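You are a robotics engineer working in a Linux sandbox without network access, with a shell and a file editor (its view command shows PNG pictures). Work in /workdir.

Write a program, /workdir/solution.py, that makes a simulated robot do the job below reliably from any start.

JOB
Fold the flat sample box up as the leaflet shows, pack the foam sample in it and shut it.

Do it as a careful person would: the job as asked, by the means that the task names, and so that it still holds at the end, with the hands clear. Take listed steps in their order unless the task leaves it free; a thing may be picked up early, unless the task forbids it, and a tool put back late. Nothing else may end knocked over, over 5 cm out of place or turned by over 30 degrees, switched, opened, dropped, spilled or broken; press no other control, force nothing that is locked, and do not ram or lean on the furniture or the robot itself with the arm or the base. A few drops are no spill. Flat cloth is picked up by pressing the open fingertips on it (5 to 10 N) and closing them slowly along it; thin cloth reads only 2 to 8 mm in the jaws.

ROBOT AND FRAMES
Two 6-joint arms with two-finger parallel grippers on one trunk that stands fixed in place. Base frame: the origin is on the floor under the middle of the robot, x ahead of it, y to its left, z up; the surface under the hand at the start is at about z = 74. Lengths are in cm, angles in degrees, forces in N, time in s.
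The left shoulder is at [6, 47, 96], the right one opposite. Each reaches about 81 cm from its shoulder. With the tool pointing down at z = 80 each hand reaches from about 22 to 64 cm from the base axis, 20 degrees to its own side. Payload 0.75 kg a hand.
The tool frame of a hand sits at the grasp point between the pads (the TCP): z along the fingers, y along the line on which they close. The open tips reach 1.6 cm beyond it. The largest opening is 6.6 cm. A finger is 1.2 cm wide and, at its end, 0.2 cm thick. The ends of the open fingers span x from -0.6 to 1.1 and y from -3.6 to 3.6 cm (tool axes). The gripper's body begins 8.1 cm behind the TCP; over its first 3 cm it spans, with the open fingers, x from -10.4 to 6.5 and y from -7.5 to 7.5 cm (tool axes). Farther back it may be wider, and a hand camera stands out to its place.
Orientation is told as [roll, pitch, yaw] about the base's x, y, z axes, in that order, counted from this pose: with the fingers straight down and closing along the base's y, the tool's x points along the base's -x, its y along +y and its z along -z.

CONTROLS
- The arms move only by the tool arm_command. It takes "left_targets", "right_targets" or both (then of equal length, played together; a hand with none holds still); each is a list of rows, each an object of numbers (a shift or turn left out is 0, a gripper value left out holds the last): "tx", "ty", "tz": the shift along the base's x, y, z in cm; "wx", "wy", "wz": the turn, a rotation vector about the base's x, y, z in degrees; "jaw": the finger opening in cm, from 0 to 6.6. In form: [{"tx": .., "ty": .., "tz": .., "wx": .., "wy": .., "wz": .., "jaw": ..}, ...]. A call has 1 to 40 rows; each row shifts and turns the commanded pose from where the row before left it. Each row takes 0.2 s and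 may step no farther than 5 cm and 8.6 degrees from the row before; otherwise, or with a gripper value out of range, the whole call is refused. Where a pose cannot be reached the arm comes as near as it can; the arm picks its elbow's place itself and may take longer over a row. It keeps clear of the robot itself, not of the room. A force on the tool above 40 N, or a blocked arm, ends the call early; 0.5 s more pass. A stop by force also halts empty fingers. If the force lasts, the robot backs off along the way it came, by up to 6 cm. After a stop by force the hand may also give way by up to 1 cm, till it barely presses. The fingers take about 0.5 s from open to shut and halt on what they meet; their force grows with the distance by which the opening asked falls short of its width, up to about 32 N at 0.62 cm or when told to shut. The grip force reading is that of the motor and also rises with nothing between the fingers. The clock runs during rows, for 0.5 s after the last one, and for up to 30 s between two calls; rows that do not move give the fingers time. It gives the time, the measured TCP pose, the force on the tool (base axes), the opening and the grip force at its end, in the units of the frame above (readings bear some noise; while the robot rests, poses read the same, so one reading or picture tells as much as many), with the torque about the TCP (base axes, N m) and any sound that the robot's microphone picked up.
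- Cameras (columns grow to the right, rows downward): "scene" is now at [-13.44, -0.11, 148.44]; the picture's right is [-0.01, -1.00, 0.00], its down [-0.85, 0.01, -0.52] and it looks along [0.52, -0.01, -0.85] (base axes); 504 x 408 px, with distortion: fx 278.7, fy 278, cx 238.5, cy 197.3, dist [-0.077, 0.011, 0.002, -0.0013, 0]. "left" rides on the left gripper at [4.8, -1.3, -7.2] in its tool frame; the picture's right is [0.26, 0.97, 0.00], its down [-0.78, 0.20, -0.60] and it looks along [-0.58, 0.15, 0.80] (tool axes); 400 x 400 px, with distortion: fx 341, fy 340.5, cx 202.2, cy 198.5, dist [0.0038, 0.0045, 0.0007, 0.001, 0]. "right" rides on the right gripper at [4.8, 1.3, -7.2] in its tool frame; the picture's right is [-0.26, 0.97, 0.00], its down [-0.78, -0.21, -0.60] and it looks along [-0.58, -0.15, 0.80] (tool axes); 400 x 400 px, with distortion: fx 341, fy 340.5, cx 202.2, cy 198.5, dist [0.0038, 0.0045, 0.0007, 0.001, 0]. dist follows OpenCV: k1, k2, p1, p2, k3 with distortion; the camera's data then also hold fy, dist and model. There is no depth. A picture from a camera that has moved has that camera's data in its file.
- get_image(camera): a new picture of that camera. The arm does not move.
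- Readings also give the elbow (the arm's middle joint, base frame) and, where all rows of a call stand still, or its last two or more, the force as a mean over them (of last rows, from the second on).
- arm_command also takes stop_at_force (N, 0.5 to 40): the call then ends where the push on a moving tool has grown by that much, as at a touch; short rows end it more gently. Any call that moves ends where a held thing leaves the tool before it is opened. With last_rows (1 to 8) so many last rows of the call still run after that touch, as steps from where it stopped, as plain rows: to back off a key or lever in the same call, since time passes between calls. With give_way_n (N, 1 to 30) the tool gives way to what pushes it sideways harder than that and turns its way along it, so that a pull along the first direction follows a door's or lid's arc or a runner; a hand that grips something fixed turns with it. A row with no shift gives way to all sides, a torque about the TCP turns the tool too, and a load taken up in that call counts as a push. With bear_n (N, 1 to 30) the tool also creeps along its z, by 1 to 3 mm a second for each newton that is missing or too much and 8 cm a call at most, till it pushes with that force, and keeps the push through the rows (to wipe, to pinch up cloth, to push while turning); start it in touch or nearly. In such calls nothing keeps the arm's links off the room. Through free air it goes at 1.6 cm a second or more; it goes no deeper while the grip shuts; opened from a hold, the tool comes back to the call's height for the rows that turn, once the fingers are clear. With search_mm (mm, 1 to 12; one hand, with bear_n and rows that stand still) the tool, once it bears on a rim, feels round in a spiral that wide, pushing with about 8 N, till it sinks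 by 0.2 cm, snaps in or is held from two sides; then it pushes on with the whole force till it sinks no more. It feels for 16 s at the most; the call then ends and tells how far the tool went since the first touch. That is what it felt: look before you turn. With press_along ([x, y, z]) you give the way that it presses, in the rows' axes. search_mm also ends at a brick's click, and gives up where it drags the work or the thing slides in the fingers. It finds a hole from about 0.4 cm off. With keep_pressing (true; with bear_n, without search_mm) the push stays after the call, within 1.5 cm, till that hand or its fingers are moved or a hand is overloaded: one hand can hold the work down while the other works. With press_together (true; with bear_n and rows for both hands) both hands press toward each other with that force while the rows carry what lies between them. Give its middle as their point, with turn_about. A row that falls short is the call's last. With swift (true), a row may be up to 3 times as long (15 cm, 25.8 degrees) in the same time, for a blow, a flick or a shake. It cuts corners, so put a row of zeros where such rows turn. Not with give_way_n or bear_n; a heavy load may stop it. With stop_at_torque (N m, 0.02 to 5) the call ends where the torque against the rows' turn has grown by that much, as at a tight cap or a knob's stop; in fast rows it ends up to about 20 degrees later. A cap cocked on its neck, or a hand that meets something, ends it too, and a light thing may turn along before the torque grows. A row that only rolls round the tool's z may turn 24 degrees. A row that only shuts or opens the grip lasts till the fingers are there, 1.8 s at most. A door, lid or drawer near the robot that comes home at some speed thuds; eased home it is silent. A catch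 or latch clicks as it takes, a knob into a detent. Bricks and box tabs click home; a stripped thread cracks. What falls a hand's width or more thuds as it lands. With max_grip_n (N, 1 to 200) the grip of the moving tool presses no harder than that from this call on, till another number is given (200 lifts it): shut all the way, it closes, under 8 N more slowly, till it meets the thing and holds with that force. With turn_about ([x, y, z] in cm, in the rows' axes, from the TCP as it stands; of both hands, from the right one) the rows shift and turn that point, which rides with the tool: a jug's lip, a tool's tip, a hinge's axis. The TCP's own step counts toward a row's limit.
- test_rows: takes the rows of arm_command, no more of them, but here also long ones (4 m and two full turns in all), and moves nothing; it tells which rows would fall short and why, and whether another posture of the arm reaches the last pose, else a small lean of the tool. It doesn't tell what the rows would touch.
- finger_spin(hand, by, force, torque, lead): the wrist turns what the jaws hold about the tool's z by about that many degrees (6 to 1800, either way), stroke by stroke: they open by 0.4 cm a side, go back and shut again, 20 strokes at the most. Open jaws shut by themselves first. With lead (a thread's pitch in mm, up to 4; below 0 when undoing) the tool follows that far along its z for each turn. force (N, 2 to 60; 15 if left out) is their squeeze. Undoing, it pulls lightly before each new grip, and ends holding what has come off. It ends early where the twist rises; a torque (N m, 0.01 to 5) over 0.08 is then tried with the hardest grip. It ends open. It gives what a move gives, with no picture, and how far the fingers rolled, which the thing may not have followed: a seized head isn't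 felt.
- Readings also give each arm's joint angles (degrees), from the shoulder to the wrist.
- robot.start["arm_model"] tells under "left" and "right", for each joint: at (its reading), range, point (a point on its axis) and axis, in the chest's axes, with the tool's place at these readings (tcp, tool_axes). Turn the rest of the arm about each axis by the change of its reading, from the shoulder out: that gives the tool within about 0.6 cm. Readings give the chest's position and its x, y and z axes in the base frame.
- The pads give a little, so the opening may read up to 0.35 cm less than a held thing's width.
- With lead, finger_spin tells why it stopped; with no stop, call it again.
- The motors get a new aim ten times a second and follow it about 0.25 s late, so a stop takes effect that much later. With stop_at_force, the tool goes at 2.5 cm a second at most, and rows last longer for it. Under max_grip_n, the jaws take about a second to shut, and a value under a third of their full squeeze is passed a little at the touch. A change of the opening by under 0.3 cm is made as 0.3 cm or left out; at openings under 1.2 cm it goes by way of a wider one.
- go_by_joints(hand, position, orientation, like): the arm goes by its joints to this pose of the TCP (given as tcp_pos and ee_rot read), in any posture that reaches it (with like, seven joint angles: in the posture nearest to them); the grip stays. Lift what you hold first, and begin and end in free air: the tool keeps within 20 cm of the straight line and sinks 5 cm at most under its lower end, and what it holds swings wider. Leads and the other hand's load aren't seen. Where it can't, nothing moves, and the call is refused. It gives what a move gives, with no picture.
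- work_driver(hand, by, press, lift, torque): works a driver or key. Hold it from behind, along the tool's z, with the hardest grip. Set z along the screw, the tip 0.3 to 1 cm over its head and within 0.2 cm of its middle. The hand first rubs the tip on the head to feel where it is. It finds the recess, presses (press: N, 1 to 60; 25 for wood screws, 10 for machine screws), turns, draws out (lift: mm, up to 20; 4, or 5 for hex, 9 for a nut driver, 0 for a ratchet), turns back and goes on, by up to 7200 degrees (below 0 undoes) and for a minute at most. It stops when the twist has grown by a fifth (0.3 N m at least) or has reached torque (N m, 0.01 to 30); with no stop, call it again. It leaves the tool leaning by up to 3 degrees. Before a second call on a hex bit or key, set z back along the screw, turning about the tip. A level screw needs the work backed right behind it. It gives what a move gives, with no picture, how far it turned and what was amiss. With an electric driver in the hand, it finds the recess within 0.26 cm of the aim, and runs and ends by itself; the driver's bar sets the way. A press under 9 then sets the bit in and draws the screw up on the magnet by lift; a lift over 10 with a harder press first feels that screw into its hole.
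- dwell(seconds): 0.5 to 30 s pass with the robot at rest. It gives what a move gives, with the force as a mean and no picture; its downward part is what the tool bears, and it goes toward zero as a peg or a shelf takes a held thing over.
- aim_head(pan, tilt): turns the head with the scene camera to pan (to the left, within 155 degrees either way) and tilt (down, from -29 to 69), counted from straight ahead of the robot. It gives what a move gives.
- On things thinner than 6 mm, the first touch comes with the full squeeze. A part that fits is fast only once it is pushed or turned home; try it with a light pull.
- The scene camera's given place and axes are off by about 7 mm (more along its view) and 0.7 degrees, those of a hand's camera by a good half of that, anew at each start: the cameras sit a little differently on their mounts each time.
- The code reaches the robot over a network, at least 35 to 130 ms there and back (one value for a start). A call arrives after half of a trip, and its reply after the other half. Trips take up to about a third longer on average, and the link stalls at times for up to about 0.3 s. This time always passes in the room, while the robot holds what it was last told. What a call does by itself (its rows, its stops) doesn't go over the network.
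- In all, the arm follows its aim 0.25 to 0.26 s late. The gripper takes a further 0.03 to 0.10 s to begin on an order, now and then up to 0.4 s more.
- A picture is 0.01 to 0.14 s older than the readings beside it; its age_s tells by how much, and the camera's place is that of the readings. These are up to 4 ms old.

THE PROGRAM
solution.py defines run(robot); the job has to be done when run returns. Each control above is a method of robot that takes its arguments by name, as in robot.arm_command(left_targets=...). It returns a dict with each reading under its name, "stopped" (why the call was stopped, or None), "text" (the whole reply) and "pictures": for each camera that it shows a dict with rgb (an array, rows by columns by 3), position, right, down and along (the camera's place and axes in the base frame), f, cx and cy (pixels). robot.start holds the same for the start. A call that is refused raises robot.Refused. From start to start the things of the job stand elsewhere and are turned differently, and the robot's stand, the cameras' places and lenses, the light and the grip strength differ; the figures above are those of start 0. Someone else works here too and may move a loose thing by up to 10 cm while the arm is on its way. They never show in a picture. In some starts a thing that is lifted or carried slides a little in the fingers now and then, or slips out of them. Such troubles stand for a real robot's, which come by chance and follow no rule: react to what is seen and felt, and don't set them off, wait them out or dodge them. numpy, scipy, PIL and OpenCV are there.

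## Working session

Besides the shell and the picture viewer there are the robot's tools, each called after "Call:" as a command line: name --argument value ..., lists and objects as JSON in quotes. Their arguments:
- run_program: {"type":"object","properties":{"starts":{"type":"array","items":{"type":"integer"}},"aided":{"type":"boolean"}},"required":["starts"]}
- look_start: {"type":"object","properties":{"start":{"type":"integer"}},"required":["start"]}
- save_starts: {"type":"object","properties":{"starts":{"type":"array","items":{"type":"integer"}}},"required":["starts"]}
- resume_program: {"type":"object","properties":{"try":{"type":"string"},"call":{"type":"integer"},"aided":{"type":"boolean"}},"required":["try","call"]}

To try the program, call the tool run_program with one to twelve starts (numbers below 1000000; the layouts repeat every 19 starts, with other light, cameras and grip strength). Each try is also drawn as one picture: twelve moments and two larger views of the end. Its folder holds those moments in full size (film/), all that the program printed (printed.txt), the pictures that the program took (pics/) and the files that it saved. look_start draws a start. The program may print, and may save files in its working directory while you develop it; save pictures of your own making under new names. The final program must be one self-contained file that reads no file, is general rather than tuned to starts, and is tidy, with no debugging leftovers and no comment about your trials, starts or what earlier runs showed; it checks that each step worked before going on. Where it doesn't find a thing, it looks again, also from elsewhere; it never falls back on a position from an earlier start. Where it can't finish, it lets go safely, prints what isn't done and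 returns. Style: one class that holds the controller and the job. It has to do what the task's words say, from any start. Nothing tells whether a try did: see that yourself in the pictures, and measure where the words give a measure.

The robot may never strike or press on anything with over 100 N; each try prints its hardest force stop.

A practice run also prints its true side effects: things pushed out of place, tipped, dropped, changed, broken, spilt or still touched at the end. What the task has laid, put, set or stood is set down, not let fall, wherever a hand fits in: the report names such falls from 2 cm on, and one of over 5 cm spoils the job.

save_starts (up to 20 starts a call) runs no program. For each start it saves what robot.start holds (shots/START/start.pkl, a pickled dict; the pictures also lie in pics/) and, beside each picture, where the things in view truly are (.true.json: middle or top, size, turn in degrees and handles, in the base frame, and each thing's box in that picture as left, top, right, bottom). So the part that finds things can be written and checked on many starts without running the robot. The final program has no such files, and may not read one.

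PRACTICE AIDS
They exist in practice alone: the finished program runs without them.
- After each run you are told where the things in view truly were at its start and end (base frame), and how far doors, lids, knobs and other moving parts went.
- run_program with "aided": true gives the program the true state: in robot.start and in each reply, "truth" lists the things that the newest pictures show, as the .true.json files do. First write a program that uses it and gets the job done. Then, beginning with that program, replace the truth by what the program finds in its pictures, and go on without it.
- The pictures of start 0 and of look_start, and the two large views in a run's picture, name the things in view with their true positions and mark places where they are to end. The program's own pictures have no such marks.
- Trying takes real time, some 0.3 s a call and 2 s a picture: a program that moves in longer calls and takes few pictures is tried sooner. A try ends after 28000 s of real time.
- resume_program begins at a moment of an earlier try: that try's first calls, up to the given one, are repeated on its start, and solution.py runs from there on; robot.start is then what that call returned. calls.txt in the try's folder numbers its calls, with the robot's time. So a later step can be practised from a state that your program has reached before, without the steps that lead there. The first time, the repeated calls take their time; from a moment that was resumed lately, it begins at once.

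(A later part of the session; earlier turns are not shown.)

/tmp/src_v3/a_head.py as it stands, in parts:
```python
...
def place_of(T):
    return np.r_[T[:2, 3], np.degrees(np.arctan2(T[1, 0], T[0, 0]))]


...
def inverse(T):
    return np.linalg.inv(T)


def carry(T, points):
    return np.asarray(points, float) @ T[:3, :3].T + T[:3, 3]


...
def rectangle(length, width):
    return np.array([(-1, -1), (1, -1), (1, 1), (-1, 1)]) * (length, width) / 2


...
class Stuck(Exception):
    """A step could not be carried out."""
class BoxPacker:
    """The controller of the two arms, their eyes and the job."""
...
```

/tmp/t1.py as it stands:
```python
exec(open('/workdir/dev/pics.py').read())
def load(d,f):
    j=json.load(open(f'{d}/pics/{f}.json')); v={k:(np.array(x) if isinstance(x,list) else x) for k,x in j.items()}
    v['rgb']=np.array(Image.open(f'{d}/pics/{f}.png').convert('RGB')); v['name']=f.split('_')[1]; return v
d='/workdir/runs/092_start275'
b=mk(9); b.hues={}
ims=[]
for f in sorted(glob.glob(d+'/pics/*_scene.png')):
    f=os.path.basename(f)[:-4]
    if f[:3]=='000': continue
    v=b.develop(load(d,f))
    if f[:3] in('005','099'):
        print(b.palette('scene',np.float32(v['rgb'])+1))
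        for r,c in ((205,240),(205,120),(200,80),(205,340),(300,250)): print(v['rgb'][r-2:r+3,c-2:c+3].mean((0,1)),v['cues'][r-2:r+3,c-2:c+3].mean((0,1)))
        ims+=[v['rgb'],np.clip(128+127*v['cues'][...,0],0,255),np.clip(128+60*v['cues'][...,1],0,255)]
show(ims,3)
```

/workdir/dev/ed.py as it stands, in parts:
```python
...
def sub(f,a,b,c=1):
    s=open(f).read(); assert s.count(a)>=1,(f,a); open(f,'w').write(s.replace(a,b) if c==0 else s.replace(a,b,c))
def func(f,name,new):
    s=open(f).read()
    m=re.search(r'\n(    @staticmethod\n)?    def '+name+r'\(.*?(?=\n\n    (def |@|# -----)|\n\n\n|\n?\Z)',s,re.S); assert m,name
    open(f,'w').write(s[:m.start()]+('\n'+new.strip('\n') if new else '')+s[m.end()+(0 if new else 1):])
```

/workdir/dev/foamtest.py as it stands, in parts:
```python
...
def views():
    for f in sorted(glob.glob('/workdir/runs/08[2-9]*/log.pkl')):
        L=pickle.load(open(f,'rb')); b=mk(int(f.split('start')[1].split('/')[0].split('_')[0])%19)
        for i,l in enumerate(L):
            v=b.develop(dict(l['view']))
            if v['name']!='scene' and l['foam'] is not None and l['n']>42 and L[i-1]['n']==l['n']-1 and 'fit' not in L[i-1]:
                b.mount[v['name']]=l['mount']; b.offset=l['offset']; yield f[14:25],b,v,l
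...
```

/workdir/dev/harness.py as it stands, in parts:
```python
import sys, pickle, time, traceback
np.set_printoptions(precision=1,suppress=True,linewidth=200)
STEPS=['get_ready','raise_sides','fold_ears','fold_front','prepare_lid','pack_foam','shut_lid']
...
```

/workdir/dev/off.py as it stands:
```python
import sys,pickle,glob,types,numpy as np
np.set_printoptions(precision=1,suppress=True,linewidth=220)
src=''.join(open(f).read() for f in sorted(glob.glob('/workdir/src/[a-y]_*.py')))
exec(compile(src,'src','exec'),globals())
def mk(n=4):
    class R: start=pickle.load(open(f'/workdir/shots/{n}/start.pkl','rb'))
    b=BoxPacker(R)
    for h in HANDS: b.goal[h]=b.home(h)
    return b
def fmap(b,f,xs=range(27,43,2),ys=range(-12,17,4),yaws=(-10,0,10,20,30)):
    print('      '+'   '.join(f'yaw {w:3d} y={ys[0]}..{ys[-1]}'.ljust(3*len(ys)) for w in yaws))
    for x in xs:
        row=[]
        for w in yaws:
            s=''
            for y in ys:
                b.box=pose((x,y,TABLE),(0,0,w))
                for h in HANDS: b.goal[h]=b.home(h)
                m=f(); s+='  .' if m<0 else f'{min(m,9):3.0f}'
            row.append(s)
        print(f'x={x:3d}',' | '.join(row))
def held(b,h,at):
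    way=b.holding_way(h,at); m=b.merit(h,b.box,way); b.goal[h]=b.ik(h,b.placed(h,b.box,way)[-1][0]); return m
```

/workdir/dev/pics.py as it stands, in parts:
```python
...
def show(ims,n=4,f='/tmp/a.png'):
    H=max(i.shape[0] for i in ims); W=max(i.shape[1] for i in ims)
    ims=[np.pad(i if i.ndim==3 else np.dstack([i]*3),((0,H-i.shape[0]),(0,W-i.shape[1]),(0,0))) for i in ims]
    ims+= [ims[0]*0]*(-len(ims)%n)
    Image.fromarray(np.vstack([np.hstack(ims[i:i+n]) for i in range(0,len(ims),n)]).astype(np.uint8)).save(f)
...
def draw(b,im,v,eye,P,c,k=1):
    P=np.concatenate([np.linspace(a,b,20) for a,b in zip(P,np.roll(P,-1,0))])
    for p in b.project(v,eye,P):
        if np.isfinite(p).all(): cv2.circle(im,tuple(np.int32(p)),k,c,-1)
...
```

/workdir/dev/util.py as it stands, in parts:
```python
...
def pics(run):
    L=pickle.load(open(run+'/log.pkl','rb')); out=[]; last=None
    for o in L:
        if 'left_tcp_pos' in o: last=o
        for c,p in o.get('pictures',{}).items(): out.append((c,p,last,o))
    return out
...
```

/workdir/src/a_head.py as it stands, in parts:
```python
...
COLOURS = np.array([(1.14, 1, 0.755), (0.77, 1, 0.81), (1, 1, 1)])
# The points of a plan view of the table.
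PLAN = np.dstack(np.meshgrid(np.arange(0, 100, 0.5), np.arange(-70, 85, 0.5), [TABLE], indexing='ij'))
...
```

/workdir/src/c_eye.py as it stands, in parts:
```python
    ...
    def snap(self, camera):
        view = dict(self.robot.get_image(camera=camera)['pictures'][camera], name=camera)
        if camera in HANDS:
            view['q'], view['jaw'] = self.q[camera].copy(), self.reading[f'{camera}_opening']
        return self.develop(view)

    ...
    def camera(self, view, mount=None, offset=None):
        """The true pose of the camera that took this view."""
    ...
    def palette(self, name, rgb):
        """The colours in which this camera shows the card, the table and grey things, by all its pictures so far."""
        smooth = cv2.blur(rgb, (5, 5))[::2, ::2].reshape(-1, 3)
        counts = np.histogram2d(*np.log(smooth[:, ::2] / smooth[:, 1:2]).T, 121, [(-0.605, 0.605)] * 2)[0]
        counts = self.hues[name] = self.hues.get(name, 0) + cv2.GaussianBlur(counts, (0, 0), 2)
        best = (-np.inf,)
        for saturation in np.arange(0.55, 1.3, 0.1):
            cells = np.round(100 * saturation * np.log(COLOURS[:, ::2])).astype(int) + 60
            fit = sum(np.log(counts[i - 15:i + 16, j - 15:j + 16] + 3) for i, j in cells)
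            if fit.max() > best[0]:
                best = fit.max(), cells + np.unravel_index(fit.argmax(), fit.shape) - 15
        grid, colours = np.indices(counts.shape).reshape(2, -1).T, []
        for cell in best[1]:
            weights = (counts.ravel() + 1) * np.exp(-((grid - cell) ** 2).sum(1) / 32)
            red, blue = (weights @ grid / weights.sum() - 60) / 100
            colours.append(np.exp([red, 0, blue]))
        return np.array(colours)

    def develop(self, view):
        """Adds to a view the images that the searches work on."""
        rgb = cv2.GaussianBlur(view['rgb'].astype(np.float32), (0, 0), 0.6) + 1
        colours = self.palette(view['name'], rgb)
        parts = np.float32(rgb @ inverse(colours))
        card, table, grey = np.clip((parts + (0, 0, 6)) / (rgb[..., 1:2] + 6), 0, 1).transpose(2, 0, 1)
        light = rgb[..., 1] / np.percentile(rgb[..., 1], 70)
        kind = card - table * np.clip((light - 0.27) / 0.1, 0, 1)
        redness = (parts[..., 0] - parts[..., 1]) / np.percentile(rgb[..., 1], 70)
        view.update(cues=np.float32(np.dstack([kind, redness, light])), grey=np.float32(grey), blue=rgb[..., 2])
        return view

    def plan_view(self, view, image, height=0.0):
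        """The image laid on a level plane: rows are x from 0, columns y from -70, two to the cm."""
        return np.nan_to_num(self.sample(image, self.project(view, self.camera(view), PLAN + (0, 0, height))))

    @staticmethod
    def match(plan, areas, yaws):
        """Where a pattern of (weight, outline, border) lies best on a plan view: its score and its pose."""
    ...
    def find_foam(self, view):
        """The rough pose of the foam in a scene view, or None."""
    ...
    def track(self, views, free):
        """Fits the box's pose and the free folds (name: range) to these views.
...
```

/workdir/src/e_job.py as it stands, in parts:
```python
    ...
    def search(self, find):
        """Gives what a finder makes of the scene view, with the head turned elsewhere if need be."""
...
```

```bash
cd /workdir && cat dev/ed.py && cat > /tmp/e1.py <<'E'
exec(open('/workdir/dev/ed.py').read())
sub(C,"""        smooth = cv2.blur(rgb, (5, 5))[::2, ::2].reshape(-1, 3)
""","""        smooth = cv2.blur(rgb, (5, 5))[::2, ::2].reshape(-1, 3)
        smooth = smooth[smooth.max(1) < GLARE]
""")
func(C,'develop','''    def develop(self, view):
        """Adds to a view the images that the searches work on."""
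        raw = view['rgb'].astype(np.float32) + 1
        shown = cv2.GaussianBlur(raw, (0, 0), 0.6)
        colours = self.palette(view['name'], shown)
        # Where the card is too bright for the camera, its blue still tells how much red and green it has.
        burnt = (raw[..., :1] > GLARE) & (raw[..., 2:] < raw[..., 1:2] * (colours[:, 2] @ (0.35, 0, 0.65)))
        restored = np.where(burnt, np.maximum(raw, raw[..., 2:] * colours[0] / colours[0, 2]), raw)
        rgb = cv2.GaussianBlur(np.float32(restored), (0, 0), 0.6)
        parts = np.float32(rgb @ inverse(colours))
        card, table, grey = np.clip((parts + (0, 0, 6)) / (rgb[..., 1:2] + 6), 0, 1).transpose(2, 0, 1)
        usual = np.percentile(shown[..., 1], 70)
        light = shown[..., 1] / usual
        kind = card - table * np.clip((light - 0.27) / 0.1, 0, 1)
        redness = (parts[..., 0] - parts[..., 1]) / usual
        view.update(cues=np.float32(np.dstack([kind, redness, light])), grey=np.float32(grey), blue=rgb[..., 2])
        return view
''')
sub(A,"""# The points of a plan view""","""# From this value on, a pixel's colour may be cut off.
GLARE = 248
# The points of a plan view""")
E
python3 /tmp/e1.py; sed -i 's/precision=1/precision=2/' /tmp/t1.py; python3 /tmp/t1.py; sed -n 330,520p src/e_job.py; cat src/z_run.py
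```

```text
import re
A,B,C,D,E=['/workdir/src/'+n+'.py' for n in ('a_head','b_arm','c_eye','d_hand','e_job')]
def sub(f,a,b,c=1):
    s=open(f).read(); assert s.count(a)>=1,(f,a); open(f,'w').write(s.replace(a,b) if c==0 else s.replace(a,b,c))
def func(f,name,new):
    s=open(f).read()
    m=re.search(r'\n(    @staticmethod\n)?    def '+name+r'\(.*?(?=\n\n    (def |@|# -----)|\n\n\n|\n?\Z)',s,re.S); assert m,name
    open(f,'w').write(s[:m.start()]+('\n'+new.strip('\n') if new else '')+s[m.end()+(0 if new else 1):])
[[1.2 1.  0.7]
 [0.8 1.  0.8]
 [1.  1.  0.9]]
[253.  239.2 183.2] [1.  1.3 1.2]
[231.2 192.  131.9] [1.  1.1 1. ]
[141.7 155.4 116.4] [-0.4 -0.3  0.8]
[160.6 195.  154.2] [-0.9 -1.   1. ]
[185.2 178.5 167.9] [-0.  -0.   0.9]
[[1.2 1.  0.7]
 [0.8 1.  0.8]
 [1.  1.  0.9]]
[254.1 250.4 191.7] [1.  1.4 1.3]
[123.4 154.9 118.9] [-1.  -0.8  0.8]
[118.  148.4 113.3] [-1.  -0.8  0.8]
[159.  194.2 152.3] [-0.9 -0.9  1. ]
[185.1 178.4 168.3] [-0.  -0.   0.9]
        """The left hand grips the flap of the raised lid, ready to go on along this way."""
        back, lid, flap = (self.fold[name] for name in ('back', 'lid', 'flap'))
        now = [(back, lid, max(flap, 30 - back - lid))]
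        self.approach('left', self.flap_way(now, 4, 7) + self.flap_way(now, 0, reach) + then)
        self.go('left', self.flap_way(now, 4, reach))
        self.settle('left')
        self.go('left', self.flap_way(now, 0, reach))

    def bend_flap(self):
        """The left hand draws the lid down by its flap, which it can then roll over."""
        back, lid, flap = (self.fold[name] for name in ('back', 'lid', 'flap'))
        turn = [((back + 20) / 2, (lid + 2) / 2, flap)] + [(20, 2, a) for a in (10, 40, 70, 100, 124) if a > flap]
        self.free['flap'] = (-50, 100)
        self.bends['flap'] += 1
        self.take_flap(self.flap_way(turn, 0, 2.2), 2.2)
        self.go('left', self.flap_way(turn, 0, 2.2))
        self.dwell(2)
        self.fold.update(back=24, lid=12, flap=67)
        end = [(24, 12, 70)]
        leave = self.flap_way(end, 3, 2.2) + self.flap_way(end, 3, 7)
        self.go('left', self.flap_way([(22, 6, 100)] + end, 0, 2.2) + leave)

    def foam_is_in(self):
        """Whether the foam lies on the floor, clear of where the wings and the flap come down."""
        if self.foam is None:
            return False
        corners = carry(inverse(self.box) @ self.foam, np.c_[rectangle(*FOAM[:2]), [0] * 4])
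        return (np.abs(corners[:, :2] - (0, 0.7)) < (8.3, 6.8)).all()

    def pack_foam(self):
        self.take_stock({'back': (0, 70), 'lid': (-15, 60)})
        if self.foam is None:
            raise Stuck('the foam is not to be seen')
        if not self.foam_is_in():
            down = self.foam_way((8, 0.6))
            if self.merit('right', down, self.foam) < 2.2:
                self.park_foam(*[self.zone(place_of(self.box), [])] * 2)
            self.arrange({lean: [('right', self.foam_way((8, 0.6), lean=lean), [])] for lean in (0, 20, -20)})
            self.carry_foam([self.box @ pose((0, 0.6, 0), (0, 0, yaw)) for yaw in (0, 180, 90, 270)], CARD)
        if not self.foam_is_in():
            raise Stuck('the foam does not lie in the box')
        self.packed = True

    def lid_slope(self):
        """Looks how far the lid has gone over, from 0 to 180; it cannot be shut while the foam shows."""
        if self.find_foam(self.look(LID)) is not None and self.fold['back'] + self.fold['lid'] > 160:
            self.fold.update(back=44, lid=32)
            self.look(LID)
        return self.fold['back'] + self.fold['lid']

    def shut_lid(self):
        self.foam = None
        press = self.cornering_way([(83, 14, OPEN, 4), (83, 14, OPEN, 0), (91.5, 20, OPEN, 0)])
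        if self.lid_slope() < 168:
            corner = self.cornering_way([(62, 13, 5.7, 4), (67, 38, 3.5, 0), (77, 48, 3.5, 0)]) + press
            self.put_wings_in(corner)
            self.tuck_flap(corner)
        else:
            self.arrange({'press': [('right', press, [])]})
            self.approach('right', press)
        self.pressing['right'] = 0
        self.go('right', press[1:], 0.6)
        self.dwell(5)
        self.fold.update(back=88, lid=92, flap=88)
        self.lift_off('right')
        self.go_home()
        if self.lid_slope() < 175 or self.fold['back'] < 80:
            raise Stuck('the lid does not stay shut')

    def put_wings_in(self, corner):
        """With the right hand holding the tray, the left stands the back wall up and tilts the lid."""
        hold, tilt = self.holding_way('right', (0, -8.2), 5.2, 57), self.tilting_way()
        stand = self.standing_way(self.fold['back'], self.fold['lid'])
        tasks = [('right', hold, [stand + tilt]), ('left', stand + tilt, [corner[:2]]), ('right', corner, [])]
        self.arrange({'shut': tasks})
        self.hold(*tasks[0], 2.3)
        self.approach('left', stand + tilt, then=[corner[:2]])
        self.go('left', stand[1:])
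        self.fold.update(back=85, lid=max(self.fold['lid'], 32))
        self.check_place(LID)
        self.go('left', tilt, 0.7)
        self.fold.update(back=90, lid=60)
        self.check_place(LID)
        if self.fold['back'] < 80 or self.fold['lid'] < 50:
            raise Stuck('the wings do not go in')
        del self.pressing['right']
        self.go('right', [(pose((0, -back, up)) @ hold[-1][0], OPEN) for back, up in ((0.3, 0.5), (4, 0.8), (8, 4))])

    def tuck_flap(self, corner):
        """The right hand takes the lid over and steers the flap in, while the left is a stop behind the back wall."""
        self.approach('right', corner[:2])
        self.go('right', self.cornering_way([(62, 13, 5.7, 0), (64, 13, 5.7, 0)]), 0.8)
        self.go('left', self.pushing_way([(90, 58, 6, 1), (85, 34, 1, 1.2), (80, 34, -1.2, 0.8), (90, 34, -1.2, 0)]), 1)
        self.go('right', self.cornering_way([(65.5, 24, 4.5, 0), (67, 38, 3.5, 0)]), 0.8)
        self.go('right', self.cornering_way([(77, 48, 3.5, 0)]), 0.6)
        self.go('right', self.cornering_way([(82, 22, 3.5, 0)]), 0.6)
        self.go('right', self.cornering_way([(83, 10, 4.5, 0), (83, 14, OPEN, 0)]), 0.8)
        self.fold.update(back=88, lid=84, flap=92)
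        if self.lid_slope() < 168:
            raise Stuck('the flap did not go in')
        self.go('left', self.pushing_way([(90, 34, -1.2, 5)]))

    def let_go(self):
        """Opens both hands and draws them back, each first along its own fingers."""
        self.carrying.clear()
        for h in sorted(HANDS, key=lambda h: h in self.pressing):
            self.pressing.pop(h, None)
            for rise in (0, 3):
                try:
                    T, jaw = self.tool(h), self.jaw[h] if self.jaw[h] and self.jaw[h] > 1.4 else OPEN
                    if T[2, 3] < TABLE + 25:
                        back = pose((0, 0, 1.5 + rise)) @ T @ pose((0, 0, rise - 6))
                        self.move(h, [(T, jaw), (back, jaw)], max_grip_n=200)
                    self.go_home(h)
                    break
                except Stuck:
                    continue

    def run(self):
        steps = [('finding the things', self.get_ready), ('raising the sides', self.raise_sides),
                 ('folding the ears in', self.fold_ears), ('folding the front wall', self.fold_front),
                 ('bending the back wall, wings and flap', self.prepare_lid), ('packing the foam', self.pack_foam),
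                 ('shutting the lid', self.shut_lid)]
        for i, (name, step) in enumerate(steps):
            self.mishaps = []
            for _ in range(6):
                try:
                    step()
                    break
                except (Stuck, ValueError, cv2.error) as trouble:
                    print(f'While {name}: {trouble}.')
                    self.mishaps += [] if self.box is None else [place_of(self.box)]
                    self.let_go()
            else:
                print('Not done: ' + ', '.join(name for name, _ in steps[i:]) + '.')
                return
        print('The box is folded, packed and shut.')


def run(robot):
    BoxPacker(robot).run()
```

View /tmp/a.png

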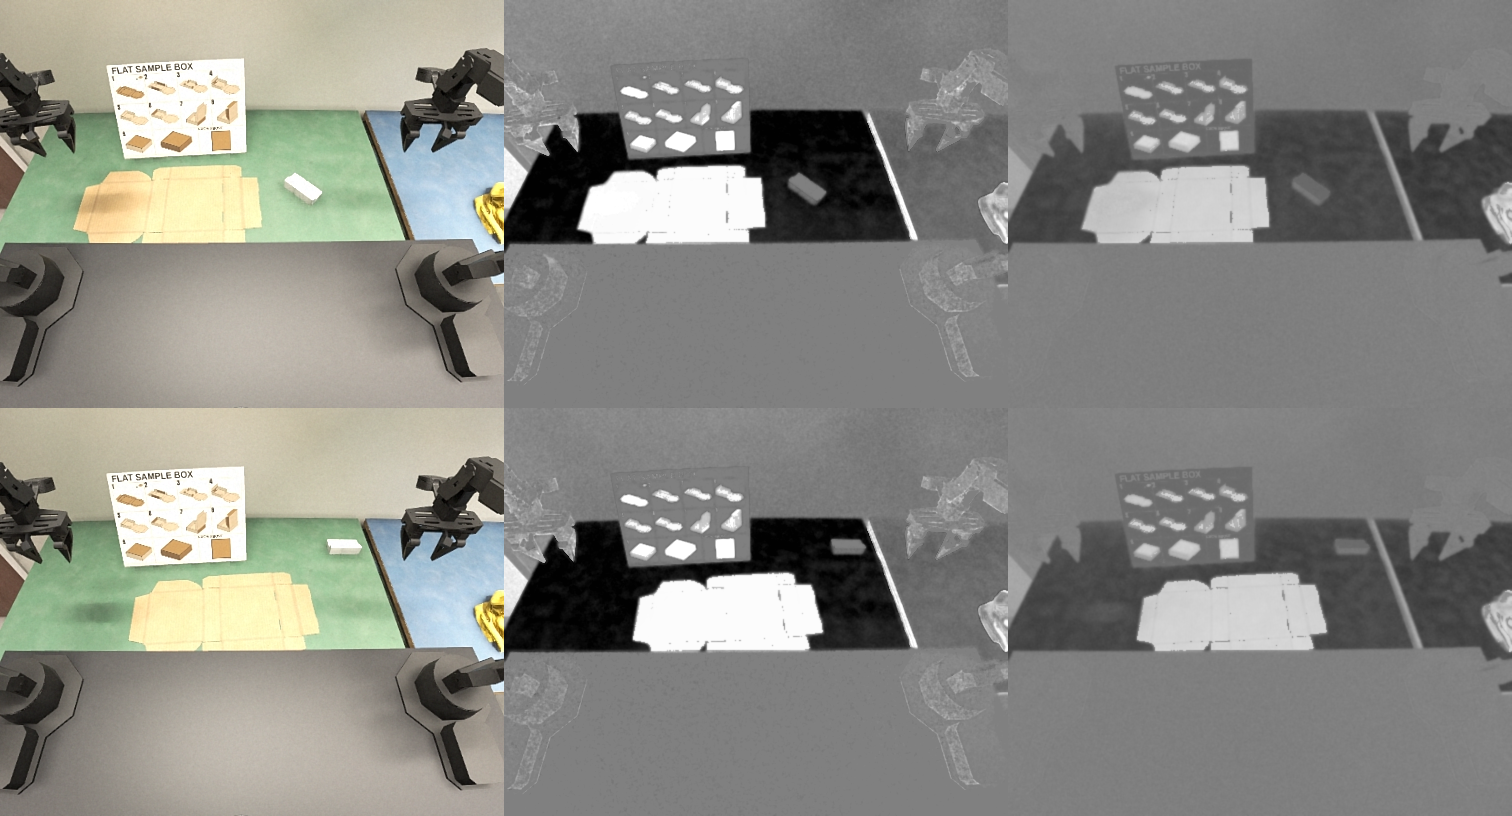

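```bash
cd /workdir && sed -i 's/^GLARE = 248/GLARE = 240/' src/a_head.py && cat dev/foamfit.py; cat dev/harness.py; cat src/d_hand.py | sed -n 260,520p
```

```text
exec(open('/workdir/dev/pics.py').read())
V=pickle.load(open('/tmp/foamviews.pkl','rb')); b=mk(4); ims=[]; E=[]
for r,v,n,mount,offset,foam,true,eye in V:
    ck=glob.glob(f'/workdir/runs/{r}*/ck_raise_sides.pkl')
    d=sorted(ck,key=len)
    b.table=pickle.load(open(d[0],'rb'))['table'] if d else level((45,0,0))
    b.mount[v['name']]=mount; b.offset=offset
    f=b.fit_foam(v,foam); e=np.full(3,np.nan) if f is None else place_of(inverse(true)@f); e[2]=(e[2]+90)%180-90
    E.append(e)
    if not abs(e[1])<0.45 or not abs(e[2])<3.5 or (r,n) in(('089_start62',263),):
        print(r,n,e,place_of(true))
        im=v['rgb'].copy()
        for T,c in((f,(255,0,0)),(true,(0,0,255))):
            if T is not None: draw(b,im,v,eye,carry(T,np.c_[rectangle(11,5.6),[2]*4]),c)
        ims.append(im)
E=np.array(E); print(np.nanmean(E,0),np.round(np.nanstd(E,0),2).tolist(),len(E)); show(ims[:12])

import sys, pickle, time, traceback
np.set_printoptions(precision=1,suppress=True,linewidth=200)
STEPS=['get_ready','raise_sides','fold_ears','fold_front','prepare_lid','pack_foam','shut_lid']
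STOP=None; TRIES=4
class Halt(Exception): pass
def short(k): return ''.join(w[0] for w in k.split()) if ' ' in k else k
class Tap:
    def __init__(s,r,own): s.r=r; s.own=own; s.start=r.start; s.Refused=r.Refused
    def __getattr__(s,n):
        def f(**k):
            o=getattr(s.r,n)(**k); s.own.got(o,n); return o
        return f
class Dev(BoxPacker):
    def __init__(s,robot):
        s.n=0; s.T={}; s.log=[]; s.out=open('out.txt','w'); s.clock=0; s.txt=open('texts.txt','w'); s.fresh=set(); s.stage=0; s.tries={}; s.trace=[]
        s.got(robot.start,'start'); s.n=0
        super().__init__(Tap(robot,s))
        if robot.start.get('clock',0)>1:
            c=min((pickle.load(open(f,'rb')) for f in RESUME),key=lambda c:abs(c['clock']-robot.start['clock'])+np.abs(c['reading']['left_tcp_pos']-np.array(robot.start['left_tcp_pos'])).sum())
            s.__dict__.update(c); s.tries={}
    def got(s,o,n):
        print(s.n+1,n,o.get('text','').split('truth')[0][:1500],file=s.txt,flush=True)
        s.n+=1; s.clock=o.get('clock',s.clock)
        for t in o.get('truth',[]): s.T[t['name'].replace('flat sample box ','')]=t
        s.fresh={t['name'].replace('flat sample box ','') for t in o.get('truth',[])}
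        if o.get('stopped'): s.p(f' #{s.n} STOPPED',o['stopped'][:150])
        for l in re.findall('heard: (.*)',o.get('text','')): s.p(f' #{s.n} heard',l)
    def p(s,*a): print(*a,file=s.out,flush=True)
    def note(s,reading,moved=None,went=0):
        super().note(reading,moved,went)
        if moved and s.box is not None:
            import inspect
            s.trace.append(s.line_for('<'.join([f.function+':'+str(f.lineno) for f in inspect.stack(0)[1:9] if f.function not in('play','move','go','f','run','main')][:2]),moved))
    def snap(s,c):
        v=super().snap(c)
        s.log.append(dict(view={k:x for k,x in v.items() if k not in('cues','grey','blue')},n=s.n,eye=s.camera(v),truth=(s.true_box(),s.true_fold(),s.true_foam()) if s.T else None,box=s.box,fold=dict(s.fold),foam=s.foam,fresh=s.fresh,mount=s.mount[c].copy(),q=dict(s.q),offset=dict(s.offset)))
        return v
    def mark(s,name):
        d={k:v for k,v in s.__dict__.items() if k not in('robot','out','log','txt','trace')}
        d['sightings']=[({k:x for k,x in v.items() if k not in('cues','grey','blue','rgb')},*r) for v,*r in s.sightings]
        pickle.dump(d,open(f'ck_{name}.pkl','wb')); s.p(f'== {name} call {s.n} t={s.clock:.0f} cpu={time.process_time():.0f}')
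    TN={'front':'front wall','top':'wall top','inner':'inner wall','back':'back wall','lid':'lid','flap':'lid flap'}
    for e,f in (('far','right'),('near','left')):
        TN.update({f'{e} side':f'{f} side',f'{e} front ear':f'{f} front ear',f'{e} back ear':f'{f} back ear',f'{e} wing':f'{f} lid wing'})
    def true_fold(s): return {n:float(s.T[s.TN[n]]['now']) if n in s.TN and s.TN[n] in s.T else 0.0 for n in NAMES}
    def true_foam(s):
        f=s.T.get('foam sample'); return f and level((*f['centre'][:2],f['yaw']))
    def true_box(s):
        ref={'front wall':(0,-9.05),'back wall':(0,8.85),'left side':(-9.62,-.115),'right side':(9.62,-.115)}
        k=[n for n in ref if n in s.T and n in s.fresh]
        if len(k)<2: return None
        A=np.array([ref[n] for n in k])@[1,1j]; P=np.array([s.T[n]['pivot'][:2] for n in k])@[1,1j]
        z=((P-P.mean())*np.conj(A-A.mean())).sum(); z/=abs(z); c=P.mean()-z*A.mean()
        return pose((c.real,c.imag,TABLE),(0,0,np.degrees(np.angle(z))))
    def line_for(s,tag,*hands):
        b=s.true_box(); t=s.T.get('flat sample box',{})
        return ' '.join(map(str,[f'#{s.n} {tag}',*[f"{h[0]}:{carry(inverse(s.box)@s.tool(h),TIP)} miss{s.miss(h)} j{s.reading[h+'_opening']}" for h in hands],
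            '' if b is None else place_of(b),*(['tilt',t.get('tilt')] if t.get('tilt') else []),
            ' '.join(f"{short(k)}={v:.0f}" for k,v in s.true_fold().items() if abs(v)>.7 and s.TN.get(k) in s.fresh)]))
    def brief(s,tag,*hands): s.p(s.line_for(tag,*hands))
    def track(s,views,free):
        r=super().track(views,free); l=s.log[-len(views)]; tr=l['truth']; l['fit']=(s.box,dict(s.fold)); l['free']=free
        s.p(f' #{s.n} look {r[0]}/{r[1]}',place_of(s.box),*([f'err{place_of(s.box)-place_of(tr[0])}'] if tr and tr[0] is not None else []),
            *[f'{short(k)}={s.fold[k]:.0f}'+(f'({tr[1][k]:.0f})' if tr and s.TN.get(k) in l['fresh'] else '') for k in NAMES if k in free or tr and s.TN.get(k) in l['fresh'] and abs(tr[1][k]-s.fold[k])>8])
        return r
    def take_stock(s,*a,**k):
        super().take_stock(*a,**k); t=s.true_foam()
        if s.foam is None or t is not None and np.linalg.norm((s.foam-t)[:2,3])>1: s.p('  foam',None if s.foam is None else place_of(s.foam),'true',None if t is None else place_of(t))
    def calibrate(s):
        super().calibrate(); s.cal=0
    def let_go(s):
        s.p('  LET GO',*traceback.format_exc().strip().split('\n')[-1:]); super().let_go()
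    def arrange(s,*a,**k):
        t=time.process_time(); r=super().arrange(*a,**k); s.p(' arranged',r,f'{time.process_time()-t:.0f}s'); return r
    def drag(s,place,*a,**k): s.p(' drag to',place); return super().drag(place,*a,**k)
    def carry_foam(s,targets,*a,**k):
        s.p(' carry foam',place_of(s.foam)); super().carry_foam(targets,*a,**k); s.p('  to',s.foam is not None and place_of(s.foam))
def wrap(i,name):
    def f(s,*a):
        if sys._getframe(1).f_code.co_name!='run': return getattr(BoxPacker,name)(s,*a)
        if i<s.stage: return
        if name==STOP: s.mark(name); raise Halt
        s.stage=i; k=s.tries[name]=s.tries.get(name,0)+1
        if k>TRIES: s.mark(name+str(k)); raise Halt
        s.mark(name+('' if k==1 else str(k))); getattr(BoxPacker,name)(s)
        if i==0: s.p(' sightings',[sum(x[0]['name']==h for x in s.sightings) for h in HANDS],f'cost {s.cal:.0f}',*s.offset.values(),'table',place_of(s.table),'leaflet',s.leaflet is not None and place_of(s.leaflet))
        s.stage=i+1
    setattr(Dev,name,f)
for i,name in enumerate(STEPS): wrap(i,name)
def main(d): d.run()
def run(robot):
    d=Dev(robot)
    try: main(d)
    except Halt: pass
    except Exception: d.p(traceback.format_exc()); print('EXC')
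    finally:
        pickle.dump(d.log,open('log.pkl','wb')); open('trace.txt','w').write('\n'.join(d.trace)); d.p('end',d.n,d.clock,f'cpu={time.process_time():.0f}')
        if d.T: d.brief('final')
        """Takes hold of a wall along a pinching way."""
        self.approach(h, way, then=then)
        self.check_place()
        self.go(h, way[:2])
        self.settle(h)
        self.go(h, [(way[1][0], 0)])

    def lift_off(self, h, by=7):
        """Lets go and draws the hand straight up."""
        self.pressing.pop(h, None)
        T, jaw = self.fk(h, self.goal[h]), self.jaw[h] or 3
        self.move(h, [(T, jaw), (pose((0, 0, by)) @ T, jaw)], 2.5, max_grip_n=200)

    def go_home(self, *hands):
        """Draws these hands, or both, back; one that is hemmed in waits for the other."""
        hands = hands or HANDS
        for i, h in enumerate(hands + hands[:-1]):
            try:
                if np.abs(self.goal[h] - self.home(h)).max() > 5:
                    self.travel(h, self.home(h))
            except Stuck:
                if i >= len(hands) - 1:
                    raise

    def pry(self, h, name, along):
        """Lifts a side that lies on the table by pressing a fingertip on its edge, until it stays ajar."""
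        start = self.box[:2, 3]
        for bite, tilt, yaw, aside in ((1.5, 6, 22, 0), (1.5, 5, -22, 0.7), (1.7, 8, 22, -0.7), (1.2, 5, -22, 0)) * 2:
            ways = (self.prying_way(name, along + aside, bite, tilt, y) for y in (yaw, -yaw))
            way = next((way for way in ways if self.scope(h, way[1:]) > 1.5), self.prying_way(name, along, bite))
            self.go(h, way[1:2])
            self.settle(h)
            self.pressing[h] = 0.4
            self.go(h, way[2:4], 0.5)
            self.pressing[h] = 0
            way = within(pose((0, 0, -self.miss(h)[2] - 0.15)), way)
            self.go(h, way[3:4])
            del self.pressing[h]
            self.go(h, way[4:-1], 1)
            self.go(h, way[-1:])
            self.fold[name] = AJAR
            self.look({name: (0, 40)}, h)
            if self.fold[name] >= AJAR:
                return
            if np.linalg.norm(self.box[:2, 3] - start) > 1.5:
                break
        raise Stuck(f'the {name} does not come up')

    def roll(self, h, name, over, seconds):
        """Bends an ear or a wing over so far that it springs back to stand square; a wing with the lid held high."""
        start, away = self.fold[name], -7 if name in WINGS else -3
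        way = self.rolling_way(name, np.linspace(start, over, 16), folds=AIRY)
        leave = self.rolling_way(name, [90], 2.7, away, AIRY)
        self.approach(h, self.rolling_way(name, [start], 3.5, away) + way[::3] + way[10:11] + leave)
        self.go(h, self.rolling_way(name, [start], 3.5))
        self.settle(h)
        self.go(h, self.rolling_way(name, [start]))
        if name in WINGS:
            lifts = [{k: self.fold[k] + f * (AIRY[k] - self.fold[k]) for k in AIRY} for f in (0.3, 0.6)]
            way = [self.rolling_way(name, [start], folds=folds)[0] for folds in lifts] + way
            self.fold.update(AIRY)
            self.free[name] = (0, 110)
        self.bends[name] += 1
        self.go(h, way)
        self.dwell(seconds)
        self.fold[name] = 0.55 * over
        self.go(h, self.rolling_way(name, np.linspace(over, 90, 7)) + self.rolling_way(name, [90], 2.7) + leave)

    # ------------------------------------------------------------------ making room

    def shape(self, folds=None, tipped=np.eye(4)):
        """Points on the card in the box's frame, as it is or with these folds or tipped."""
        return self.edge_points(tipped, {**self.fold, **(folds or {})})[0][::3]

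    def rate(self, place, tasks, shape):
        """How much room the box's shape and these tasks (hand, way, the other hand's ways) have at this place."""
        box = level(place)
        points = carry(box, shape)
        raised = (points[:, 2] > TABLE + 1.8) & (points[:, 2] < PLATFORM[1] + 1)
        bearing = rectangle(15, 17) if min(self.fold[name] for name in EARS) > 70 else rectangle(8, 8)
        worst = min(self.leaflet_gap(points).min() + 1, (points[raised, 0] - PLATFORM[0]).min(initial=99) + 1,
                    self.on_table(carry(box, np.c_[bearing, [0] * 4])).min() + 1, AMPLE)
        for h, way, then in tasks:
            worst = min(worst, self.merit(h, way, box, then, other=False))
        return worst

    def shun(self, place):
        """How much less this place is liked for what went wrong near it."""
        return sum(max(0, 1 - apart(place, other) / 6) for other in self.mishaps)

    def best_place(self, tasks, seed, shape, turning=True):
        """The place near this seed that suits the tasks best, and its rating."""
        free = 3 if turning else 2

        def score(x):
            place = np.r_[x, seed[free:]]
            return self.rate(place, tasks, shape) - self.shun(place) - 0.015 * apart(place, BENCH)

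        value, x = climb(score, seed[:free], (2.5, 5, 8)[:free], 3)
        return np.r_[x, seed[free:]], value

    def better_place(self, options, shape, rating):
        """The key of an option and a place, not just here, at which it has more room than this; or None."""
        here, turning, starts, choice = place_of(self.box), bool(self.standing_walls()), [], None
        for seed in [here, *itertools.product((30, 35, 40), (-15, -7, 0, 9), (0, 15, 35) if turning else here[2:])]:
            starts += sorted((self.rate(seed, tasks, shape), key, tuple(seed)) for key, tasks in options.items())[-3:]
        for i, (_, key, seed) in enumerate(sorted(starts, reverse=True)[:30]):
            if i >= 4 and rating > ENOUGH - 0.2 or i >= 14 and rating > 1:
                break
            place, value = self.best_place(options[key], seed, shape, turning)
            if value > rating and apart(place, here) > 1.2:
                rating, choice = value, (key, place)
        return choice

    def arrange(self, options, *swept):
        """Brings the box where one of these options (key: tasks) and the shapes that it sweeps have room.

        Clears the foam out of the way and gives that option's key.
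        """
        for _ in range(9):
            here, shape = place_of(self.box), np.concatenate([self.shape(), *swept])
            ratings = {key: self.rate(here, tasks, shape) for key, tasks in options.items()}
            key, place = max(ratings, key=ratings.get), here
            rating = ratings[key] - self.shun(here)
            if rating < ENOUGH:
                key, place = self.better_place(options, shape, rating + 0.4) or (key, here)
            if self.foam_in_way(place, options[key]):
                if not self.park_foam(self.zone(place, options[key]), self.later_zone()):
                    self.mishaps.append(place)
            elif place is not here:
                self.drag(place)
            elif ratings[key] > 0.3:
                return key
            else:
                self.mishaps.append(here)
        raise Stuck('there is no room to work')

    def standing_walls(self):
        return [wall for wall in ('far side', 'near side', 'front') if self.fold[wall] > 72]

    def grazes(self, T):
        """Whether the gripper's body comes near the card at this pose in the box's frame, either way round."""
        body = np.r_[BODY, BODY * (-1, 1, 1, 1)]
        return (np.linalg.norm(carry(T, body[:, None, :3]) - self.shape(), axis=-1) - body[:, 3:]).min() < 1.5

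    def plan_drag(self, place):
        """The best (grip, way, shift) to slide the box to or toward this place, or None.

        It is taken by a wall that stands or, if it need not turn, by pressing on its floor.
        """
        here, back, walls = place_of(self.box), inverse(self.box), self.standing_walls()
        # Leaning fingers are set off along the wall, to keep them as far from its corner as upright ones.
        grips = {(h, wall, along, lean): self.pinching_way(wall, along + lean / 22, lean=lean)
                 for h, wall, along, lean in itertools.product(HANDS, walls, (0, 5, -5), (0, 20, -20, 35, -35))}
        grips = {key: way for key, way in grips.items() if not self.grazes(way[-1][0])}
        spots = (4, 0) if walls else (4, 11, 0, -6, -11)
        for h, y, lean, yaw in itertools.product(HANDS, spots, (30, 12, -15), (0, -35, 35)):
            grips[h, 'floor', y, lean, yaw] = self.holding_way(h, (0, y * SIGN[h]), CARD, lean, yaw)
        best, plan = -np.inf, None
        for slide, turn in ((1, 1), (0.6, 1), (0.3, 1), (0, 1), (0.6, 0.6), (0.3, 0.3), (1, 0), (0.6, 0), (0.3, 0)):
            step = (place - here) * (slide, slide, turn)
            gain = 1 - np.linalg.norm(here + step - place) / np.linalg.norm(here - place)
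            stations = [back @ level(here + f * step) for f in (0.25, 0.5, 0.75, 1)]
            room = min(self.rate(here + f * step, [], self.shape()) + 1 for f in (0.5, 1))
            for key, way in grips.items():
                h, pinched = key[0], key[1] in walls
                if gain < 0.02 or pinched != (turn > 0):
                    continue
                worth = gain - 1.5 * self.bad_grips.count(key)
                if not pinched:
                    # Fingertips that press dig in unless they trail, the more so as they go away from their shoulder.
                    T = self.box @ way[-1][0]
                    worth -= 3 * max(0, unit(step[:2]) @ (T[:2, 2] + 0.4 * unit(self.lever(h, T))))
                    worth -= 0.1 * max(0, 44 - np.linalg.norm(self.lever(h, T)))
                if worth + 2.2 > best:
                    pull = [(B @ way[-1][0], 0 if pinched else way[-1][1]) for B in stations]
                    way = way + pull + within(stations[-1], way[:1])
                    if (merit := self.merit(h, way)) > 0.2 and min(merit, room, 2.2) + worth > best:
                        best, plan = min(merit, room, 2.2) + worth, (key, way, stations[-1])
        return plan

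    def drag(self, place):
        """Slides the box to or toward this place; where no hand reaches it for that, nearer to the robot first."""
        plan = self.plan_drag(place) or self.plan_drag(place_of(self.box) - (5, 2, 0))
        if plan is None:
            self.mishaps.append(place)
            raise Stuck('the box cannot be moved')
        key, way, shift = plan
        h, start, aim = key[0], self.box, self.box @ shift
        if key[1] == 'floor':
            self.hold(h, way, push=0.8)
        else:
            self.pinch(h, way)
        self.bad_grips.append(key)
        self.go(h, way[-5:-1], 1)
        self.move(h, [(pose(self.miss(h) * (1, 1, 0)) @ self.fk(h, self.goal[h]), self.jaw[h])])
        self.box = aim
        self.lift_off(h)
        self.go_home()
        self.take_stock()
        if np.linalg.norm((self.box - aim)[:2, 3]) < 1 + np.linalg.norm((start - aim)[:2, 3]) / 2:
            self.bad_grips.pop()

    def zone(self, place, tasks):
        """Discs (x, y, radius) that the box sweeps on its way to this place and the hands in these tasks."""
        here, shape = place_of(self.box), self.shape()
        discs = [np.c_[carry(level(here + f * (place - here)), shape)[:, :2], np.zeros(len(shape))]
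                 for f in np.linspace(0, 1, 7)]
        for h, way, then in tasks:
            for hand, each in [(h, way)] + [(OTHER[h], theirs) for theirs in then]:
                self.merit(hand, each, level(place), other=False)
                centres, radii = self.balls(hand, self.joints(hand, each, level(place)), OPEN)
                radii = np.broadcast_to(radii, centres.shape[:2])
                low = centres[..., 2] - radii < TABLE + FOAM[2] + 1
                discs.append(np.c_[centres[low][:, :2], radii[low]])
        return np.concatenate(discs)

    @staticmethod
    def foam_gap(foam, discs):
        local = (discs[:, :2] - foam[:2, 3]) @ foam[:2, :2]
        return (np.linalg.norm(np.maximum(np.abs(local) - np.divide(FOAM[:2], 2), 0), axis=1) - discs[:, 2]).min()

    def foam_in_way(self, place, tasks):
        return self.foam is not None and not self.packed and self.foam_gap(self.foam, self.zone(place, tasks)) < 1

    def later_zone(self):
        """The zone that the front wall will take up where it is best folded."""
        tasks = self.front_tasks()
        return self.zone(self.best_place(tasks, BENCH + (2, 0, 5), self.shape())[0], tasks)

    def park_foam(self, zone, later):
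        """Sets the foam down out of this zone, if it can also out of a later one and within easy reach.

        Tells whether there was such a spot.
        """
        corners, spots = np.c_[rectangle(FOAM[0], FOAM[1] + 3), [0] * 4], []
        for place in itertools.product(range(26, 66, 3), range(-50, 20, 3), range(0, 360, 45)):
            foam = level(place)
            room = min(self.on_table(carry(foam, corners)).min(), self.leaflet_gap(carry(foam, corners)).min())
            if room > 2 and (gap := self.foam_gap(foam, zone)) > 1.8:
                room = min(room, gap, self.foam_gap(foam, later), 7)
                spots.append((room - 0.02 * np.linalg.norm(foam[:3] - self.foam[:3]), place))
        targets = [level(place) for _, place in sorted(spots, reverse=True)]
        handy = (T for T in targets[:300] if self.merit('right', self.foam_way((8, 0.6)), T) > 3)
        if targets:
            self.carry_foam(itertools.chain(itertools.islice(handy, 30), targets), 0)
        return bool(targets)

    def carrying_way(self, start, target, turn, lean):
        """In the room: the foam goes over the box and round the leaflet from one pose to the other, turning so much."""
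        points, change = self.edge_points(self.box, self.fold)[0], np.r_[(target - start)[:2, 3], turn]
        stations = place_of(start) + np.linspace(0, 1, 13)[:, None] * change
        for station in stations[1:-1]:
            while self.leaflet_gap(np.r_[station[:2], TABLE]) < FOAM[0] / 2 + 4 and station[0] > BENCH[0]:
                station[0] -= 1
        near = np.linalg.norm(points[:, None, :2] - stations[:, :2], axis=-1).min(1) < 8
        over = self.foam_way([points[near, 2].max(initial=TABLE) - TABLE + 2.1], 0, lean)
        return [within(level(station), over)[0] for station in stations]

    def plan_carry(self, targets):
        """(pose, hand, lean, turn) for the first of these poses that is easy to bring the foam to, or the best."""
```

```bash
cd /workdir && cat > /tmp/e2.py <<'E'
exec(open('/workdir/dev/ed.py').read())
func(D,'look','''    def fit_box(self, views, free):
        """Fits the box to these views, from several guesses if need be. Gives the first view, or None if none fits."""
        box, fold, fits = self.box, self.fold, []
        guesses = [{}] + [{name: low + f * (high - low) for name, (low, high) in free.items()}
                          for f in (0.2, 0.4, 0.7, 0.9) if free]
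        for guess in guesses:
            self.box, self.fold = box, {**fold, **guess}
            good, bad = self.track(views, free)
            if good > 60 and bad < 0.35 * good:
                fits.append((good - 2 * bad - 15 * bool(guess), -len(fits), self.box, self.fold))
                if bad < 0.12 * good:
                    break
        self.box, self.fold = max(fits)[2:] if fits else (box, fold)
        return views[0] if fits else None

    def look(self, free=None, hand=None):
        """Looks where the box is and how the free folds (name: range) stand, and gives the scene view."""
        view = self.search(lambda scene: self.fit_box([scene, self.snap(hand)] if hand else [scene], free or {}))
        if view is None:
            raise Stuck('the box does not look as it should')
        return view
''')
E
python3 /tmp/e2.py; cat src/*.py > /tmp/v4.py
cat > dev/gain.py <<'E'
import sys,glob,pickle,numpy as np,os
exec(open(sys.argv[1]).read())
part=int(sys.argv[2]); out=[]
for f in sorted(glob.glob('/workdir/runs/091*/log.pkl'))[part::2]:
  d=os.path.dirname(f); L=pickle.load(open(f,'rb'))
  v0=[l for l in L if l['view']['name']=='scene'][1]['view']['rgb']
  a=cv2.blur(np.float32(v0),(5,5))[100:260]; G=np.percentile(a[(a[...,0]>1.03*a[...,1])&(a[...,2]<0.82*a[...,1])&(a[...,1]>60)][:,1],75)
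  for target in map(int,sys.argv[3:]):
    g=target/G if target else 1
    b=BoxPacker.__new__(BoxPacker); b.__dict__.update(pickle.load(open(d+'/ck_prepare_lid.pkl','rb'))); b.hues={}; b.aim_head=lambda *a:0
    S=[l for l in L if 'free' in l and l['view']['name']=='scene' and l['truth'] and l['truth'][0] is not None]
    for l in S[3::4]:
        b.box,b.fold=l['box'],dict(l['fold']); b.mount['scene']=l['mount']
        v=b.develop(dict(l['view'],rgb=np.uint8(np.clip(l['view']['rgb']*g,0,255)))); b.snap=lambda c:v
        try: b.look(l['free']); ok=True
        except Stuck: ok=False
        fo=b.find_foam(v); t=l['truth'][2]
        e=None if fo is None or t is None else place_of(inverse(t)@fo)
        out.append((target,d[14:],l['n'],ok,place_of(b.box)-place_of(l['truth'][0]),{k:b.fold[k]-l['fit'][1][k] for k in l['free']},e))
pickle.dump(out,open(sys.argv[1]+f'.{part}.pkl','wb'))
E
cat > dev/gaincmp.py <<'E'
import sys,pickle,numpy as np
np.set_printoptions(precision=2,suppress=True)
for v in sys.argv[1:]:
  R=sum((pickle.load(open(f'/tmp/{v}.py.{p}.pkl','rb')) for p in (0,1)),[])
  for t in sorted({r[0] for r in R}):
    r=[x for x in R if x[0]==t]; ok=[x for x in r if x[3]]
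    E=np.array([x[4] for x in ok]); F=np.abs([e for x in ok for e in x[5].values()]); O=np.array([x[6] for x in r if x[6] is not None]); O[:,2]=(O[:,2]+90)%180-90
    print(v,t,len(r),'failed',len(r)-len(ok),'box',np.median(E,0),np.percentile(abs(E),95,axis=0),'folds>6',(F>6).sum(),'>15',(F>15).sum(),'of',len(F),'foam',len(O),np.percentile(abs(O),90,axis=0),(abs(O[:,:2]).max(1)>1.5).sum())
E
export OMP_NUM_THREADS=1 OPENBLAS_NUM_THREADS=1; time (python3 dev/gain.py /tmp/v4.py 0 0 250 280 & python3 dev/gain.py /tmp/v4.py 1 0 250 280; wait); python3 dev/gaincmp.py v4
```

```text
v4 0 140 failed 0 box [-0.46  0.02 -0.3 ] [0.6 0.6 0.9] folds>6 8 >15 4 of 307 foam 105 [0.97 0.9  1.12] 0
v4 250 140 failed 0 box [-0.45  0.01 -0.29] [0.59 0.6  0.87] folds>6 2 >15 1 of 307 foam 108 [0.84 0.8  2.5 ] 3
v4 280 140 failed 0 box [-0.47  0.01 -0.37] [0.61 0.61 1.01] folds>6 8 >15 3 of 307 foam 107 [0.75 0.69 3.38] 5
real	2m31.505s
user	4m52.876s
sys	0m0.834s
```

```bash
cd /workdir && cmp solution.py /tmp/final_v3.py && echo "solution.py is v3"; cat src/*.py | cmp - /tmp/v4.py && echo "src is v4"; cp /tmp/final_v3.py /tmp/v3.py
export OMP_NUM_THREADS=1 OPENBLAS_NUM_THREADS=1; (python3 dev/gain.py /tmp/v3.py 0 0 & python3 dev/gain.py /tmp/v3.py 1 0; wait); python3 dev/gaincmp.py v3 v4
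python3 - <<'E'
import pickle,numpy as np
np.set_printoptions(precision=1,suppress=True)
for v in ('v3','v4'):
  R=sum((pickle.load(open(f'/tmp/{v}.py.{p}.pkl','rb')) for p in (0,1)),[])
  for r in R:
    if r[6] is not None and abs(r[6][:2]).max()>1.2: print(v,'foam',r[:3],r[6])
    if r[0]==0 and any(abs(e)>15 for e in r[5].values()): print(v,'fold',r[:3],{k:round(e) for k,e in r[5].items()})
E
```

```text
solution.py is v3
src is v4
v3 0 140 failed 0 box [-0.46  0.02 -0.3 ] [0.6 0.6 0.9] folds>6 8 >15 4 of 307 foam 105 [0.97 0.9  1.12] 0
v4 0 140 failed 0 box [-0.46  0.02 -0.3 ] [0.6 0.6 0.9] folds>6 8 >15 4 of 307 foam 105 [0.97 0.9  1.12] 0
v4 250 140 failed 0 box [-0.45  0.01 -0.29] [0.59 0.6  0.87] folds>6 2 >15 1 of 307 foam 108 [0.84 0.8  2.5 ] 3
v4 280 140 failed 0 box [-0.47  0.01 -0.37] [0.61 0.61 1.01] folds>6 8 >15 3 of 307 foam 107 [0.75 0.69 3.38] 5
v3 fold (0, '091_start250', 503) {'back': 5, 'lid': -7, 'far wing': 0, 'near wing': 0, 'flap': 20}
v3 fold (0, '091_start253', 112) {'far side': 0, 'far back ear': 0, 'far front ear': 0, 'near side': 93, 'near wing': 0, 'near back ear': 0, 'near front ear': -1}
v3 foam (0, '091_start253', 427) [  1.4  -0.6 179. ]
v3 fold (0, '091_start79', 107) {'far side': 0, 'far back ear': 0, 'far front ear': 0, 'near side': 30, 'near wing': 0, 'near back ear': 0, 'near front ear': 32}
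v4 foam (280, '091_start211', 57) [ -4.9   1.3 129.4]
v4 foam (280, '091_start211', 92) [ -5.1   1.3 127.5]
v4 fold (0, '091_start250', 503) {'back': 5, 'lid': -7, 'far wing': 0, 'near wing': 0, 'flap': 20}
v4 foam (280, '091_start250', 257) [ 36.9 -61.2  89. ]
v4 foam (250, '091_start65', 126) [  2.7   2.  -51.5]
v4 foam (250, '091_start65', 279) [  -2.3   -0.3 -150. ]
v4 foam (280, '091_start65', 75) [ -1.3   0.8 145. ]
v4 foam (280, '091_start65', 95) [  0.   2. 121.]
v4 foam (250, '091_start249', 95) [ -4.6   0.8 127.5]
v4 foam (280, '091_start249', 57) [ -4.6   1.  129.4]
v4 fold (0, '091_start253', 112) {'far side': 0, 'far back ear': 0, 'far front ear': 0, 'near side': 93, 'near wing': 0, 'near back ear': 0, 'near front ear': -1}
v4 foam (0, '091_start253', 427) [  1.4  -0.6 179. ]
v4 foam (250, '091_start253', 427) [  1.3  -0.6 177.9]
v4 fold (0, '091_start79', 107) {'far side': 0, 'far back ear': 0, 'far front ear': 0, 'near side': 30, 'near wing': 0, 'near back ear': 0, 'near front ear': 32}
v4 foam (280, '091_start79', 378) [-0.2 -1.2  0.8]
```

```bash
cd /workdir && cat > /tmp/t3.py <<'E'
exec(open('/workdir/dev/pics.py').read())
ims=[]
for target,r,n in ((280,211,57),(280,250,257),(250,65,126),(250,65,279),(280,65,75),(250,249,95),(280,79,378),(280,65,95)):
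    d=f'/workdir/runs/091_start{r}'; L=pickle.load(open(d+'/log.pkl','rb'))
    v0=[l for l in L if l['view']['name']=='scene'][1]['view']['rgb']
    a=cv2.blur(np.float32(v0),(5,5))[100:260]; G=np.percentile(a[(a[...,0]>1.03*a[...,1])&(a[...,2]<0.82*a[...,1])&(a[...,1]>60)][:,1],75)
    b=BoxPacker.__new__(BoxPacker); b.__dict__.update(pickle.load(open(d+'/ck_prepare_lid.pkl','rb'))); b.hues={}
    l=[l for l in L if l['n']==n and l['view']['name']=='scene'][0]; b.mount['scene']=l['mount']
    v=b.develop(dict(l['view'],rgb=np.uint8(np.clip(l['view']['rgb']*(target/G),0,255))))
    f=b.find_foam(v); im=v['rgb'].copy(); eye=b.camera(v)
    for T,c in((f,(255,0,0)),(l['truth'][2],(0,0,255))):
        if T is not None: draw(b,im,v,eye,carry(T,np.c_[rectangle(11,5.6),[2]*4]),c,0)
    ims.append(im[60:290])
show(ims,2)
E
python3 /tmp/t3.py
```

```text
(no output)
```

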